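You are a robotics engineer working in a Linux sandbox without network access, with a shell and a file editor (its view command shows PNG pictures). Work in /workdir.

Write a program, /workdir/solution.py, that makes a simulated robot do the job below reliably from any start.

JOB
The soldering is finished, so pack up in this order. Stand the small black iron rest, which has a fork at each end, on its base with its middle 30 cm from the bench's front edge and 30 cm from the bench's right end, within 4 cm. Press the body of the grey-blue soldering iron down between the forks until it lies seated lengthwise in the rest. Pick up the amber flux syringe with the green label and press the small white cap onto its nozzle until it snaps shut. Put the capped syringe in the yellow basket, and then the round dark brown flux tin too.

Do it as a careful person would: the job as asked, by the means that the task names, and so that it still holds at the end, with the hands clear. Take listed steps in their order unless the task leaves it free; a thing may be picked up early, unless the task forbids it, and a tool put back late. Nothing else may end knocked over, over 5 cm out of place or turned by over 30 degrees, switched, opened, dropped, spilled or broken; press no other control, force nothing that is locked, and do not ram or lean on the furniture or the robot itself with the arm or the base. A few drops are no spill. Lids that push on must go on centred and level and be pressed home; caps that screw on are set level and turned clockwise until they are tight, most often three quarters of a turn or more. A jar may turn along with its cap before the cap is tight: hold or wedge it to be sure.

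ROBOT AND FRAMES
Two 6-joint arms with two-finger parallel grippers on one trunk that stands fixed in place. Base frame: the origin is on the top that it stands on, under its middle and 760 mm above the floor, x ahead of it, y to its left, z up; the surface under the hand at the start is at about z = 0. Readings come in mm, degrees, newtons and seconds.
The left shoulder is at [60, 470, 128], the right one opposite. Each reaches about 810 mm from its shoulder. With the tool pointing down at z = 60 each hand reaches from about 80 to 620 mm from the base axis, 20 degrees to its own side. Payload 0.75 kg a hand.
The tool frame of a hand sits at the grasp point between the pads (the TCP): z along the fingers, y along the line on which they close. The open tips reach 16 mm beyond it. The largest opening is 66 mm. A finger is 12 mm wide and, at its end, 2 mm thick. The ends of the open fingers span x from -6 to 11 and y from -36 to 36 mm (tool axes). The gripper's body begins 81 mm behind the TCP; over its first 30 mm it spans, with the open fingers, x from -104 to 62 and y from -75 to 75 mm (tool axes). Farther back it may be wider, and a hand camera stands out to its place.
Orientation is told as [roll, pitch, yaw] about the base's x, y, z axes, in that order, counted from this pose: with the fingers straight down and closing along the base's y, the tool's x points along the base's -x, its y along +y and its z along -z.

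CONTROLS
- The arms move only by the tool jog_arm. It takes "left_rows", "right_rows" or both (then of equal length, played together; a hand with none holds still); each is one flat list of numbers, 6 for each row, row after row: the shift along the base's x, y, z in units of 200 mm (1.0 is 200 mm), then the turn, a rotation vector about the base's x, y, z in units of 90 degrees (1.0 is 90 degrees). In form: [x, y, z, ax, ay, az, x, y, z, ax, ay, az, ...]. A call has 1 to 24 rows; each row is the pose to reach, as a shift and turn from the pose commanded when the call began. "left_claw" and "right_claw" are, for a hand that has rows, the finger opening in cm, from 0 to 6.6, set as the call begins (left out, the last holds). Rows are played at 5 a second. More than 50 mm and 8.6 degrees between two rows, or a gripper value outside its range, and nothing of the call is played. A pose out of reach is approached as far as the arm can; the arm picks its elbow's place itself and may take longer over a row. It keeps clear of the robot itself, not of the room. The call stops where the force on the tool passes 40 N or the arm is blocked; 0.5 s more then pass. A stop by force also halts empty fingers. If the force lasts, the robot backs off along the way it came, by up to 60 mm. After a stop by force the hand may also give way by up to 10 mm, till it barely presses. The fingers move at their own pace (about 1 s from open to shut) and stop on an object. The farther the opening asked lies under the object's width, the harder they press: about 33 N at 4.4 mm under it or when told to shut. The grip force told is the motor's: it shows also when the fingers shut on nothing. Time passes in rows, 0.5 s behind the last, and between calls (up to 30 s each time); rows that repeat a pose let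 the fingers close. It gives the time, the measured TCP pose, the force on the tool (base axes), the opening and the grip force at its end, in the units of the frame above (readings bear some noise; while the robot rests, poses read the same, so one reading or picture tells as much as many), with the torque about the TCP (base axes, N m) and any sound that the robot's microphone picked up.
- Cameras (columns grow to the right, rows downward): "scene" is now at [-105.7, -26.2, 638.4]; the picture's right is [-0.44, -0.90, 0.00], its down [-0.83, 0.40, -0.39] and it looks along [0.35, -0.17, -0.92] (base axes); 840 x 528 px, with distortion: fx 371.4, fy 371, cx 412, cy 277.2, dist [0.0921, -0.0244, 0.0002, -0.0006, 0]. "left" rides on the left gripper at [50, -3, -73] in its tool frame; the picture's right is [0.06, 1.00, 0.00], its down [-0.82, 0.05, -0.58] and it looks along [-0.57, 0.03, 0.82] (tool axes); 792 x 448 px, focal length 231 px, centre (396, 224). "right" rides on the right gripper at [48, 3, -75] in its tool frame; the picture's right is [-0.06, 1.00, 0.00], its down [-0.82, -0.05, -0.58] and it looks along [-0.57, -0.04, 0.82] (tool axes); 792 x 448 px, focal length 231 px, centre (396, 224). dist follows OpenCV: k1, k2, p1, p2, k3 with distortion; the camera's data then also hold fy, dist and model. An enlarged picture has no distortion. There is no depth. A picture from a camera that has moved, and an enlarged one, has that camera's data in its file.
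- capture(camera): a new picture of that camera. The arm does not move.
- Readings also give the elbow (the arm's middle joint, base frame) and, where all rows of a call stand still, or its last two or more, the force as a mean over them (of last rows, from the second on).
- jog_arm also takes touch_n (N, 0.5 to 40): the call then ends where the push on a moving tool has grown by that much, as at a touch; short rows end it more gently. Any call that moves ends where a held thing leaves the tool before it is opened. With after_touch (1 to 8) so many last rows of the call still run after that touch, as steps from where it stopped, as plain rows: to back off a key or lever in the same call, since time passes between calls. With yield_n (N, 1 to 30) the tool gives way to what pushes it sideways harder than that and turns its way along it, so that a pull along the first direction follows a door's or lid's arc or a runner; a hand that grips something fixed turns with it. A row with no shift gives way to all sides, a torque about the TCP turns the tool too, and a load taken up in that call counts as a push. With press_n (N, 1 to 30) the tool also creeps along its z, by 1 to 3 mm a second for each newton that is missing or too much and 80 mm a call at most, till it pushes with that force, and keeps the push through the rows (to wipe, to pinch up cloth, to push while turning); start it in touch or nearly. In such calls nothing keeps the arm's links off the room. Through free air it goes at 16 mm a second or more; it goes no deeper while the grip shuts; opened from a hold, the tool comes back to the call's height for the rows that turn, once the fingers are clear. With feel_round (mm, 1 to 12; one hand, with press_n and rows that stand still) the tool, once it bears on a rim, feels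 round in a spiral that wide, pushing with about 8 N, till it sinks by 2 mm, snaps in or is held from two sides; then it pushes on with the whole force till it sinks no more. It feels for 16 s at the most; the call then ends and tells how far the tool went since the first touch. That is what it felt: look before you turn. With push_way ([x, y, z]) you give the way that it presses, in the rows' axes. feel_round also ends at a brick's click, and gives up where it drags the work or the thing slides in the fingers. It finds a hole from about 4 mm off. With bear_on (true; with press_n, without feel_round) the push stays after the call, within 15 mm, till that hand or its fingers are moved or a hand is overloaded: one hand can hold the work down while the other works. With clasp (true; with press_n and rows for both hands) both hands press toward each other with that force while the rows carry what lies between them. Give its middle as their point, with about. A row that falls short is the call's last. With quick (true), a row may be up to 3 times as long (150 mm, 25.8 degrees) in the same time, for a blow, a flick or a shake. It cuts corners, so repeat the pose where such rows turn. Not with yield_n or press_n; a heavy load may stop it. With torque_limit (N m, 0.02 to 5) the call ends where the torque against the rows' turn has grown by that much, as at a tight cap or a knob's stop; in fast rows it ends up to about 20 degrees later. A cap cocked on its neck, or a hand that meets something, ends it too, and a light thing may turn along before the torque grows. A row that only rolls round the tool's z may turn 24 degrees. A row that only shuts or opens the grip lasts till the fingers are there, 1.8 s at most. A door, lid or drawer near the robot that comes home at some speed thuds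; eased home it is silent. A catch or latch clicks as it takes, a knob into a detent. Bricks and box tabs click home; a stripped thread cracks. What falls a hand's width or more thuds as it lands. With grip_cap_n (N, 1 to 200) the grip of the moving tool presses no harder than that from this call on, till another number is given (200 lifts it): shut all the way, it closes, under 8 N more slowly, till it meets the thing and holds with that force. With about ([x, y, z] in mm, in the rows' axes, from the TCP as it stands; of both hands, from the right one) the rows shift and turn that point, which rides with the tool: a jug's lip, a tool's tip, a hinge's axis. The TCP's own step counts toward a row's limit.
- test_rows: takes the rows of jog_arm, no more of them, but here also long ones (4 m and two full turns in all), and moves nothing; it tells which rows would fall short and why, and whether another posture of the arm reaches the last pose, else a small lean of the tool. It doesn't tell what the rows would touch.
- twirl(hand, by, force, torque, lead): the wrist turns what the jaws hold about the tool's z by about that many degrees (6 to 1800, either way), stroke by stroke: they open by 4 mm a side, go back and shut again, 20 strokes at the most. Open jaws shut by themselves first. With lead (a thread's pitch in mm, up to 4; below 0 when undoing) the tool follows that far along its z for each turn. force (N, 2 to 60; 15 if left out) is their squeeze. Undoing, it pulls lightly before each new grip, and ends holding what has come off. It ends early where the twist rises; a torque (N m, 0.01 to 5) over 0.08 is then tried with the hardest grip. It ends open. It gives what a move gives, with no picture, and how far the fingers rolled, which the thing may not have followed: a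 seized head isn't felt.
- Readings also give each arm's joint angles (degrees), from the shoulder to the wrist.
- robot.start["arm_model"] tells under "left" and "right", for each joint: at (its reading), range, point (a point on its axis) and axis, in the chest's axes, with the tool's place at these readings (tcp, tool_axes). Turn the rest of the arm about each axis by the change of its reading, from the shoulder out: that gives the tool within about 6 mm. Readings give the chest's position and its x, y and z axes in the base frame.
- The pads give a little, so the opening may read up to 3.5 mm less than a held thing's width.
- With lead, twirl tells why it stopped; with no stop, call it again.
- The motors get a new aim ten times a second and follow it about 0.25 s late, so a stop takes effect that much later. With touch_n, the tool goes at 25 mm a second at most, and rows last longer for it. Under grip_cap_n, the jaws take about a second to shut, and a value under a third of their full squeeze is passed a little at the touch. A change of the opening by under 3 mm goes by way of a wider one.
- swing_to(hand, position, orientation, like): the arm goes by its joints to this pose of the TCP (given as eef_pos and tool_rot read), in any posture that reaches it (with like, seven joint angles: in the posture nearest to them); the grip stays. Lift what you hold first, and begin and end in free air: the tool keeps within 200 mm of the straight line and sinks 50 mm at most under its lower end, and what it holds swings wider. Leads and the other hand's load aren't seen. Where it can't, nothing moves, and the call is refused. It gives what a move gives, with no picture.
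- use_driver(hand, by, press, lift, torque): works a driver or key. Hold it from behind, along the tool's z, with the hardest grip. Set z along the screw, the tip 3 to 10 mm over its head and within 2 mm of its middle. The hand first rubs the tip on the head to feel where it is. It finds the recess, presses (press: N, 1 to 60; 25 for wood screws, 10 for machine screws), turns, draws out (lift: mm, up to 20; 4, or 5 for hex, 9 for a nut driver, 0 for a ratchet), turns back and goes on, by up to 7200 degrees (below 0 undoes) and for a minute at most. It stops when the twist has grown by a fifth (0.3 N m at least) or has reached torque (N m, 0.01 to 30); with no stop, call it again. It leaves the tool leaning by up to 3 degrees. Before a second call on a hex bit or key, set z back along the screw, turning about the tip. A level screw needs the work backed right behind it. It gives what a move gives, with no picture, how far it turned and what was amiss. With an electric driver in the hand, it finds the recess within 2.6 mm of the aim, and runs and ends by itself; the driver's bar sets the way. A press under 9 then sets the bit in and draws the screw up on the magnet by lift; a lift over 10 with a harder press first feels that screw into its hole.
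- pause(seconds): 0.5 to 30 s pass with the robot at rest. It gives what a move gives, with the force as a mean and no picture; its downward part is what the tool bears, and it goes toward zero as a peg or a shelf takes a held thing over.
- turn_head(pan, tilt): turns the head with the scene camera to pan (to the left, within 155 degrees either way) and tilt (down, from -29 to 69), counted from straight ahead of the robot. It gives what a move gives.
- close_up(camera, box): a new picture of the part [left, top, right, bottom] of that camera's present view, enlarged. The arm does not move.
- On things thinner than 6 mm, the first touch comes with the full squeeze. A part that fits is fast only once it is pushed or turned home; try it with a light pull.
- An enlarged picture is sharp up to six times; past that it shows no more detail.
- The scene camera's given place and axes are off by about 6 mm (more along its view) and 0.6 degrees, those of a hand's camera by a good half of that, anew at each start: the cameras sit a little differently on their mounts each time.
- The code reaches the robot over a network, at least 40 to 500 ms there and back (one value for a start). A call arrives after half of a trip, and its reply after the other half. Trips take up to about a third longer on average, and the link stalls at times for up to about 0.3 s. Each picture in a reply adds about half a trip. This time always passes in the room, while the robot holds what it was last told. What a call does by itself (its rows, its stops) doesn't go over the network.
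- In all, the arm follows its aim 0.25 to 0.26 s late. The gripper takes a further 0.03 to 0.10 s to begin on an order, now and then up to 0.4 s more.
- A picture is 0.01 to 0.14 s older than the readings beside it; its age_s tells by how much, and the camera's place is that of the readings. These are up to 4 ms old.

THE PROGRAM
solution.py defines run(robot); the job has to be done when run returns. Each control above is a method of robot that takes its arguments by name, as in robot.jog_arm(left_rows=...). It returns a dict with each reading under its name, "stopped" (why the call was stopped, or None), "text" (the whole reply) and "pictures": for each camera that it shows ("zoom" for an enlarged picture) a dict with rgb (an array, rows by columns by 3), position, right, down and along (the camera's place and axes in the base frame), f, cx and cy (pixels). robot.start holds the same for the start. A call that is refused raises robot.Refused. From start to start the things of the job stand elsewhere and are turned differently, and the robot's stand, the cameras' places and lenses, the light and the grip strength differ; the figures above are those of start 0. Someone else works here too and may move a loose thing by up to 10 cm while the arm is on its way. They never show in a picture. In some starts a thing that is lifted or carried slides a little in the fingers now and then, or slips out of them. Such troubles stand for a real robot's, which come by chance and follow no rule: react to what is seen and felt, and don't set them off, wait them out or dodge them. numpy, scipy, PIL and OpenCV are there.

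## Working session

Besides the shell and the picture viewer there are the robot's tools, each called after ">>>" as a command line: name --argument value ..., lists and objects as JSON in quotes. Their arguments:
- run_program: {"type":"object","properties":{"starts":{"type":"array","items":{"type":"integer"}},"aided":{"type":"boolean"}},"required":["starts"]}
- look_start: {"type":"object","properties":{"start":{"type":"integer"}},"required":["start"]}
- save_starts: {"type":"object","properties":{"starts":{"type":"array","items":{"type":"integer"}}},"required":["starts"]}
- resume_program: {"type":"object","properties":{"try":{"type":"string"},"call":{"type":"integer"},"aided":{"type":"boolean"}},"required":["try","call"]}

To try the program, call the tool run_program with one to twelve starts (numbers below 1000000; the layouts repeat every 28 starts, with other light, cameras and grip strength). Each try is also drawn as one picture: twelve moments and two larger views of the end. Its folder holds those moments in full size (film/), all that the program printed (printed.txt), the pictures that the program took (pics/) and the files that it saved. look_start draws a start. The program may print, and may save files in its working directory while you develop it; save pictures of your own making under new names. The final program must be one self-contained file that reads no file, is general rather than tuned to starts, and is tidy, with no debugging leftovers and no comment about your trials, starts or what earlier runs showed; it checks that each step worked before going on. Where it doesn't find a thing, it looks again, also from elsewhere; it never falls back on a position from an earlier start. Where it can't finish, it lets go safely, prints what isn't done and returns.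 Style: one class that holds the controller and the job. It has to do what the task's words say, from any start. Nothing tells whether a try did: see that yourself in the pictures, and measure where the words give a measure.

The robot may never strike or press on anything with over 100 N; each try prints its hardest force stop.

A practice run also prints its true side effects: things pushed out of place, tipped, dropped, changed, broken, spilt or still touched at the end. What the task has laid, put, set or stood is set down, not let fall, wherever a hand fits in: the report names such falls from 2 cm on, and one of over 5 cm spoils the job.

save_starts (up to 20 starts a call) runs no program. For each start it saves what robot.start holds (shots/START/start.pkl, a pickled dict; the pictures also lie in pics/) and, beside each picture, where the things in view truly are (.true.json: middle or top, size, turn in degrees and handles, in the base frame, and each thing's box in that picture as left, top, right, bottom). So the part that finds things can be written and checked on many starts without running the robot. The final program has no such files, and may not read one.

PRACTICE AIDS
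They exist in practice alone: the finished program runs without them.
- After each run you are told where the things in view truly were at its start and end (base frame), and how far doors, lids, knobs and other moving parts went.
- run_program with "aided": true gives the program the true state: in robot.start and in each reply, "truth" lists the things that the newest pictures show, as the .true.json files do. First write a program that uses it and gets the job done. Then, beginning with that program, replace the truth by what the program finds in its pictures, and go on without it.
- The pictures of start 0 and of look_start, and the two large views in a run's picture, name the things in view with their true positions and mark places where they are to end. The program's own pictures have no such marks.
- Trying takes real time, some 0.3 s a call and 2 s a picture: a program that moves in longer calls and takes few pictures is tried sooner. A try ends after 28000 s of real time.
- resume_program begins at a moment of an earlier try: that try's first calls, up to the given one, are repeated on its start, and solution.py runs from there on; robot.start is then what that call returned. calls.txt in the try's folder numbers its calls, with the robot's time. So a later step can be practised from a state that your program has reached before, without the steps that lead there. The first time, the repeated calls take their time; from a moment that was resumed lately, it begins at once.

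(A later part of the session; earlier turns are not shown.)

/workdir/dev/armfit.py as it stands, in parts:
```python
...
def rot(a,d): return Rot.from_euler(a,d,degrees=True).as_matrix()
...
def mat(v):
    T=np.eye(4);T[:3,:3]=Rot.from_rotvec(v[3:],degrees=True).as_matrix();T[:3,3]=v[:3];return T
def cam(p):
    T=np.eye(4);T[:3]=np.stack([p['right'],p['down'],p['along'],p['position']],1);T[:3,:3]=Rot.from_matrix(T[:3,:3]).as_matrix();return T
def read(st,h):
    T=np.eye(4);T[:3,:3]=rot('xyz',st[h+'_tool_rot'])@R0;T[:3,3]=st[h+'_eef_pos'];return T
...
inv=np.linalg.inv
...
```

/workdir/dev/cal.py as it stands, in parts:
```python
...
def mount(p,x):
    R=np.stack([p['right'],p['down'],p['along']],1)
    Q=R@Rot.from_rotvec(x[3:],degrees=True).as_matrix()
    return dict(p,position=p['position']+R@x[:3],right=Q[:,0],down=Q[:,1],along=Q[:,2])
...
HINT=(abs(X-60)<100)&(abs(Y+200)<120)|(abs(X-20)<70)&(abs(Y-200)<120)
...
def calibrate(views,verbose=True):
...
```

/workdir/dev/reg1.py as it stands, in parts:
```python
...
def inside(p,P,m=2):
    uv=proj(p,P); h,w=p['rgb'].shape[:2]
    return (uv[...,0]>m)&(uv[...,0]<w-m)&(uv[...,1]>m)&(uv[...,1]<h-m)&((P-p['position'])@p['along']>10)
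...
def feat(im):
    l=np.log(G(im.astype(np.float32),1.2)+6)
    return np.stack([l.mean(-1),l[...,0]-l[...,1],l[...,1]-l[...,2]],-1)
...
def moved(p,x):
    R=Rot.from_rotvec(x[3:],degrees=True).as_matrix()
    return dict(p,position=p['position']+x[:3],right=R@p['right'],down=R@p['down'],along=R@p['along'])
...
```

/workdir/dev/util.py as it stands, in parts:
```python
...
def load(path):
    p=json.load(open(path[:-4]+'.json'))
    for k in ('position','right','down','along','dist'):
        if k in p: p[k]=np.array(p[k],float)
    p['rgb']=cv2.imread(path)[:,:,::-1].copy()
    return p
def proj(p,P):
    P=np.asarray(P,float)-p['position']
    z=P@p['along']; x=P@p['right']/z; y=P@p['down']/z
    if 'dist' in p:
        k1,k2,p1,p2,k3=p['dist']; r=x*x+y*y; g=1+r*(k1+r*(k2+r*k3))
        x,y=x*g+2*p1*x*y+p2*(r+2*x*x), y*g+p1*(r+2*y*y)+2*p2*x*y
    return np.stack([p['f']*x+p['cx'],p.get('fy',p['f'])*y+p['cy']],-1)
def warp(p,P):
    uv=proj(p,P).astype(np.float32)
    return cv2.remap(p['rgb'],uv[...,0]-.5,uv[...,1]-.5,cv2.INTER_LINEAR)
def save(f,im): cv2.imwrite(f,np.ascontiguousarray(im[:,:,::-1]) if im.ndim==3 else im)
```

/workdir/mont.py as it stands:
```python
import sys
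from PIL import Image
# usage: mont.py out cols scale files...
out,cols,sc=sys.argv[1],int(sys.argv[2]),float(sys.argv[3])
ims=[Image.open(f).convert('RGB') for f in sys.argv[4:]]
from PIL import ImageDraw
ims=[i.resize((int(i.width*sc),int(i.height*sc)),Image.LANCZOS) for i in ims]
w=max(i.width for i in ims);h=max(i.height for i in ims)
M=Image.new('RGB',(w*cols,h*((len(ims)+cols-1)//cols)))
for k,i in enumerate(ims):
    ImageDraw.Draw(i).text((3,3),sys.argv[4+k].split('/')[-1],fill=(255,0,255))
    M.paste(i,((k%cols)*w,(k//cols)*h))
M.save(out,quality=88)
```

View /workdir/pics/a.jpg

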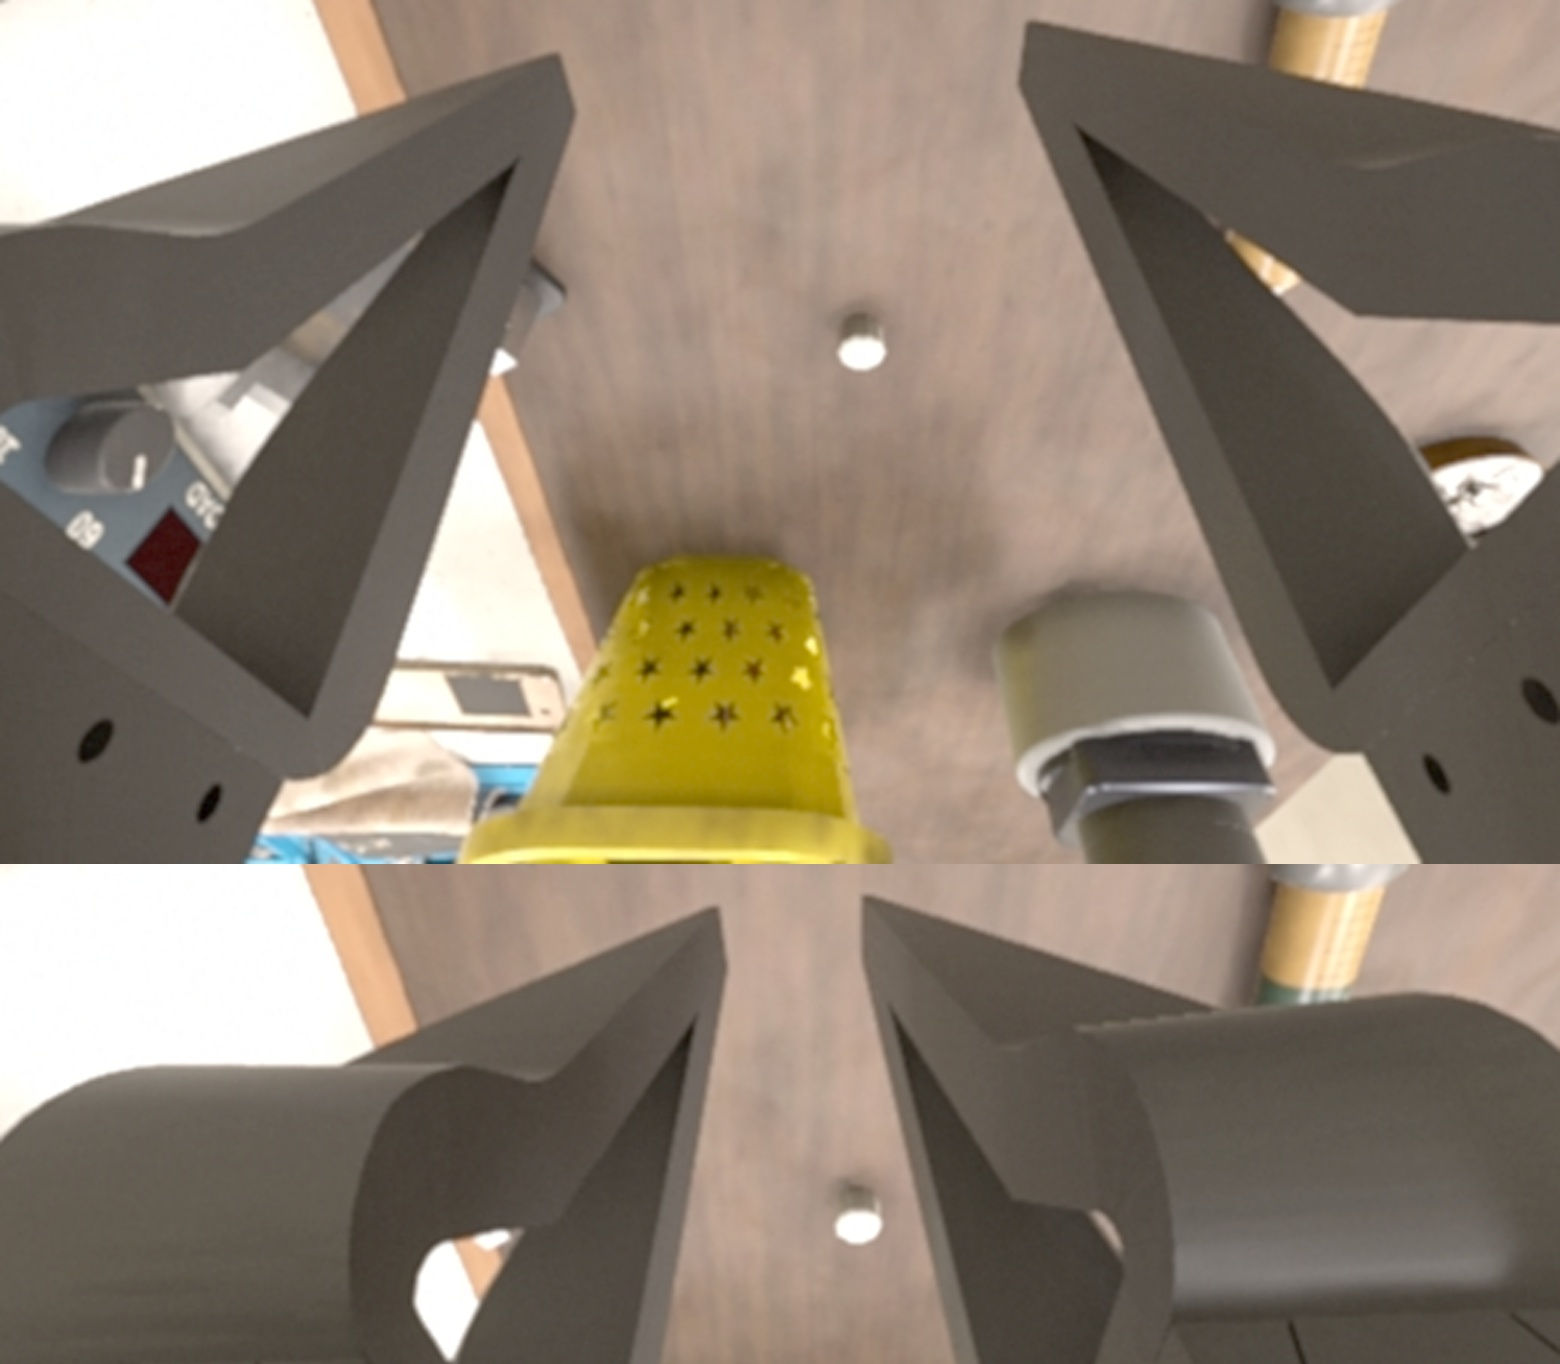

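```bash
cd /workdir && cat > /tmp/m.py <<'E'
import sys; sys.path.insert(0,'dev')
from cal import *
from armfit import *
run='runs/006_start0'
views=[load(f) for f in sorted(glob.glob(run+'/pics/*scene.png'))]
x,Mb,Mw=calibrate(views,False); print(x)
def grid(im,S):
    im=(255*(im/255.)**.7).astype(np.uint8)
    h,w=im.shape[:2]
    for k in range(-20,21):
        c=(255,0,0) if k==0 else (0,255,0)
        u=w//2+k*10*S; v=h//2+k*10*S
        if 0<=u<w: im[::3,u]=c
        if 0<=v<h: im[v,::3]=c
    return im
def plan(n,c,yaw,z,L,W,S):
    p=mount(load(f'runs/003_start0/pics/{n}_zoom.png'),x)
    U,V=np.meshgrid(np.arange(-L*S,L*S)/S,-np.arange(-W*S,W*S)/S)
    Pw=np.stack([U,V,U*0+z],-1)@rot('z',yaw).T+[c[0],c[1],0]
    return grid(warp(p,Pw),S)
r=[plan('001',(365,-118),167,z,65,27,6) for z in (0,4,18,28)]
i=plan('004',(32,-224),97,17,130,18,6); j=plan('004',(32,-224),97,8.5,130,18,6)
s=np.hstack([plan('003',(121,-166),99,9,50,16,12),plan('002',(220,-100),0,12,15,16,12)])
save('pics/a.jpg',np.vstack([np.hstack(r[:2]),np.hstack(r[2:]),i,j,s]))
# fingers
C=pickle.load(open('runs/007_start45/cal.pkl','rb'))
o=[o for o in C['obs'] if o['h']=='right'][2]; p=load(o['f'])
Tc=mat([-0.97,-0.24,-0.36,-0.32,0.05,-0.07])@inv(read(o['st'],'right'))@cam(p)
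q=dict(p,position=Tc[:3,3],right=Tc[:3,0],down=Tc[:3,1],along=Tc[:3,2])
px=lambda a:np.array(a)/3+[130,160]
S=[(-1,66),(1,66),(-1,20.1),(1,20.1)]
f=lambda v:proj(q,[[v[0],s*(w/2+v[1])+v[3],v[2]] for s,w in S])
A=least_squares(lambda v:(f(v)-px([(558,54),(1029,20),(717,42),(864,30)])).ravel(),[5,0,16,0]);print(A.x,A.fun.round(1))
Bv=least_squares(lambda v:(f(v)-px([(575,113),(1019,82),(727,104),(862,96)])).ravel(),[5,0,16,0]);print(Bv.x,Bv.fun.round(1))
for a,pts in ((A.x,[(60,220),(1560,135),(345,198),(1210,146)]),(Bv.x,[(380,700),(1270,695),(660,500),(947,500)])):
    def g(v):
        d=f(a+[v[0],v[1],-45,0])-f(a); e=px(pts)-f(a); return (d[:,0]*e[:,1]-d[:,1]*e[:,0])/np.linalg.norm(d,axis=1)
    r=least_squares(g,[0,10]); print(r.x,r.fun.round(1))
E
python3 /tmp/m.py
```

```text
[ 1.37765288  0.4698931  -4.53850514 -0.15051833 -0.29727589 -0.18535567]
[ 8.15122034  0.37080485 18.28635006 -0.35509763] [-0.2 -1.4 -0.1  1.   0.1 -0.4  0.2  0.8]
[-1.25572701 -0.03144194 17.44423161 -0.37572028] [-0.2 -0.7 -0.   1.5  0.1 -0.5  0.1 -0.3]
[ 7.91804841 22.80382564] [-1.7 -1.7  0.2  0.5]
[-14.87575456   3.68408473] [-0.4 -0.1  1.7  1.4]
```

View /workdir/pics/a.jpg

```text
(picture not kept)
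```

```bash
cd /workdir
cat > /tmp/c.py <<'E'
import sys; sys.path.insert(0,'dev')
from cal import *
from armfit import *
pr={'rest':('soldering iron rest',[(x,y,4) for x in (-20,-10,0,10) for y in (-12,0,12)]),'iron':('cordless soldering iron',[(x,0,17) for x in (-10,0,10,20)]),
'amber':('flux syringe',[(26,0,16),(-28,0,16)]),'green':('flux syringe',[(x,y,15) for x in (-15,-5,5,10) for y in (-4,4)]),'tin':('burnt flux tin',[(x,y,7) for x in(-14,14) for y in (-14,14)]+[(18,0,7),(-18,0,7),(0,18,7),(0,-18,7)]),'basket':('yellow basket',[(-60,-62,94),(-60,62,94),(-116,-20,94)]),'inside':('yellow basket',[(-60,-20,94),(-50,-30,94),(-40,-10,94)])}
S={k:[] for k in list(pr)+['wood','cap','sheet','floor']}
for s in range(40):
    p=load(f'shots/{s}/pics/000_scene.png'); T={t['name']:t for t in json.load(open(f'shots/{s}/pics/000_scene.true.json'))['things']}
    M=warp(p,P); m=np.median(feat(M)[HINT&inside(p,P)],0); S['wood'].append(m)
    def at(Q):
        l=np.log(warp(p,np.array(Q,float)[None])[0]+6.); return np.median(np.stack([l.mean(-1),l[...,0]-l[...,1],l[...,1]-l[...,2]],-1),0)-m
    for k,(n,pts) in pr.items():
        if n in T: S[k].append(at(np.array(pts)@rot('z',T[n]['yaw']).T+[*T[n]['centre'][:2],0]))
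    o=np.array(T['flux syringe']['centre'])-[121,-166,9]
    S['cap'].append(at([o+[220,-100,12]])); S['sheet'].append(at([o+[400,60,0],o+[360,-480,0],o+[600,-300,0]])); S['floor'].append(at([o+[-90,y,0] for y in (-100,-200,150,200)]))
for k,v in S.items(): v=np.array(v); print(k,v.mean(0).round(2),v.std(0).round(2),v.min(0).round(2),v.max(0).round(2))
E
python3 /tmp/c.py; python3 mont.py pics/a.jpg 2 0.9 runs/007_start45/pics/*zoom.png runs/007_start40/pics/040_right.png; ls runs/007_start40/pics/*right.png | xargs -n1 basename | tr '\n' ' '
```

```text
rest [-0.26 -0.15 -0.1 ] [0.05 0.02 0.02] [-0.37 -0.19 -0.13] [-0.14 -0.1  -0.04]
iron [ 0.12 -0.24 -0.2 ] [0.21 0.09 0.07] [-0.54 -0.31 -0.26] [ 0.41  0.   -0.  ]
amber [0.15 0.02 0.33] [0.24 0.09 0.15] [-0.61 -0.35 -0.03] [0.63 0.09 0.46]
green [-0.13 -0.25  0.04] [0.23 0.12 0.05] [-0.56 -0.45 -0.04] [0.3  0.01 0.2 ]
tin [-0.32 -0.05  0.03] [0.15 0.02 0.04] [-0.57 -0.12 -0.06] [ 0.05 -0.02  0.1 ]
basket [ 0.51 -0.11  1.05] [0.28 0.04 0.6 ] [-0.3  -0.21 -0.01] [ 0.83 -0.01  2.71]
inside [-0.11 -0.07  2.66] [0.14 0.01 0.39] [-0.38 -0.11  1.77] [ 0.17 -0.04  3.39]
wood [4.46 0.18 0.15] [0.12 0.04 0.04] [4.18 0.11 0.08] [4.69 0.26 0.22]
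cap [ 0.29 -0.08 -0.04] [0.47 0.08 0.05] [-0.47 -0.18 -0.15] [1.04 0.05 0.05]
sheet [ 0.63 -0.17 -0.1 ] [0.32 0.02 0.03] [-0.2  -0.2  -0.13] [ 0.96 -0.11  0.06]
floor [-0.12 -0.12 -0.05] [0.54 0.01 0.02] [-1.39 -0.16 -0.14] [ 0.21 -0.11 -0.02]
000_right.png 012_right.png 015_right.png 018_right.png 021_right.png 025_right.png 028_right.png 031_right.png 033_right.png 036_right.png 038_right.png 040_right.png 043_right.png 045_right.png 047_right.png 050_right.png 052_right.png 055_right.png 
```

View /workdir/pics/a.jpg

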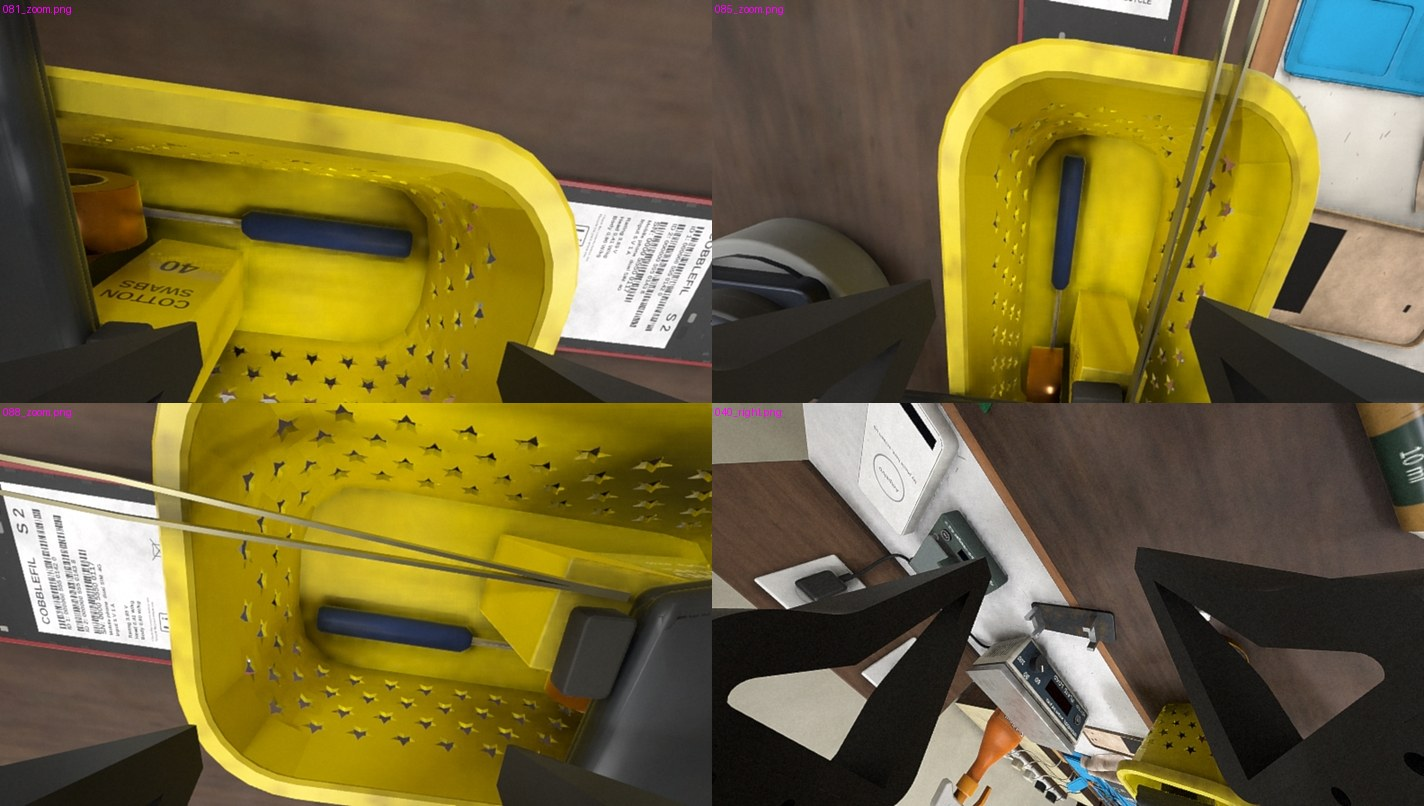

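```bash
cd /workdir && cat > /tmp/b.py <<'E'
import sys; sys.path.insert(0,'dev')
from armfit import *
run='runs/007_start45'
C=pickle.load(open(run+'/cal.pkl','rb'))
def grid(im,S):
    im=(255*(im/255.)**.7).astype(np.uint8)
    h,w=im.shape[:2]
    for k in range(-20,21):
        c=(255,0,0) if k%5==0 else (0,90,255)
        u=int(w//2+k*10*S); v=int(h//2+k*10*S)
        if 0<=u<w: im[::3,u]=c
        if 0<=v<h: im[v,::3]=c
    return im
L=[o for o in C['obs'] if o['h']=='left']
o=L[7]; p=moved(load(o['f']),o['y']); print(o['f'],p['position'])
S=3.5
U,V=np.meshgrid(np.arange(-245,245)/S,np.arange(-245,245)/S)
ims=[grid(warp(p,np.stack([174.5+U,70-V,U*0+z],-1)),S) for z in (94,3)]
run='runs/007_start40';C=pickle.load(open(run+'/cal.pkl','rb'))
o=[o for o in C['obs'] if '043_right' in o['f']][0]; p=moved(load(o['f']),o['y']); print(p['position'])
S=2;U,V=np.meshgrid(np.arange(-245,245)/S,np.arange(-245,245)/S)
ims.append(grid(warp(p,np.stack([U,U*0,100-V],-1)),S))
save('pics/a.jpg',np.hstack(ims))
E
python3 /tmp/b.py
```

```text
runs/007_start45/pics/083_left.png [151.34580072 123.27686944 244.23024684]
[  26.10827663 -272.9277831   186.91236391]
```

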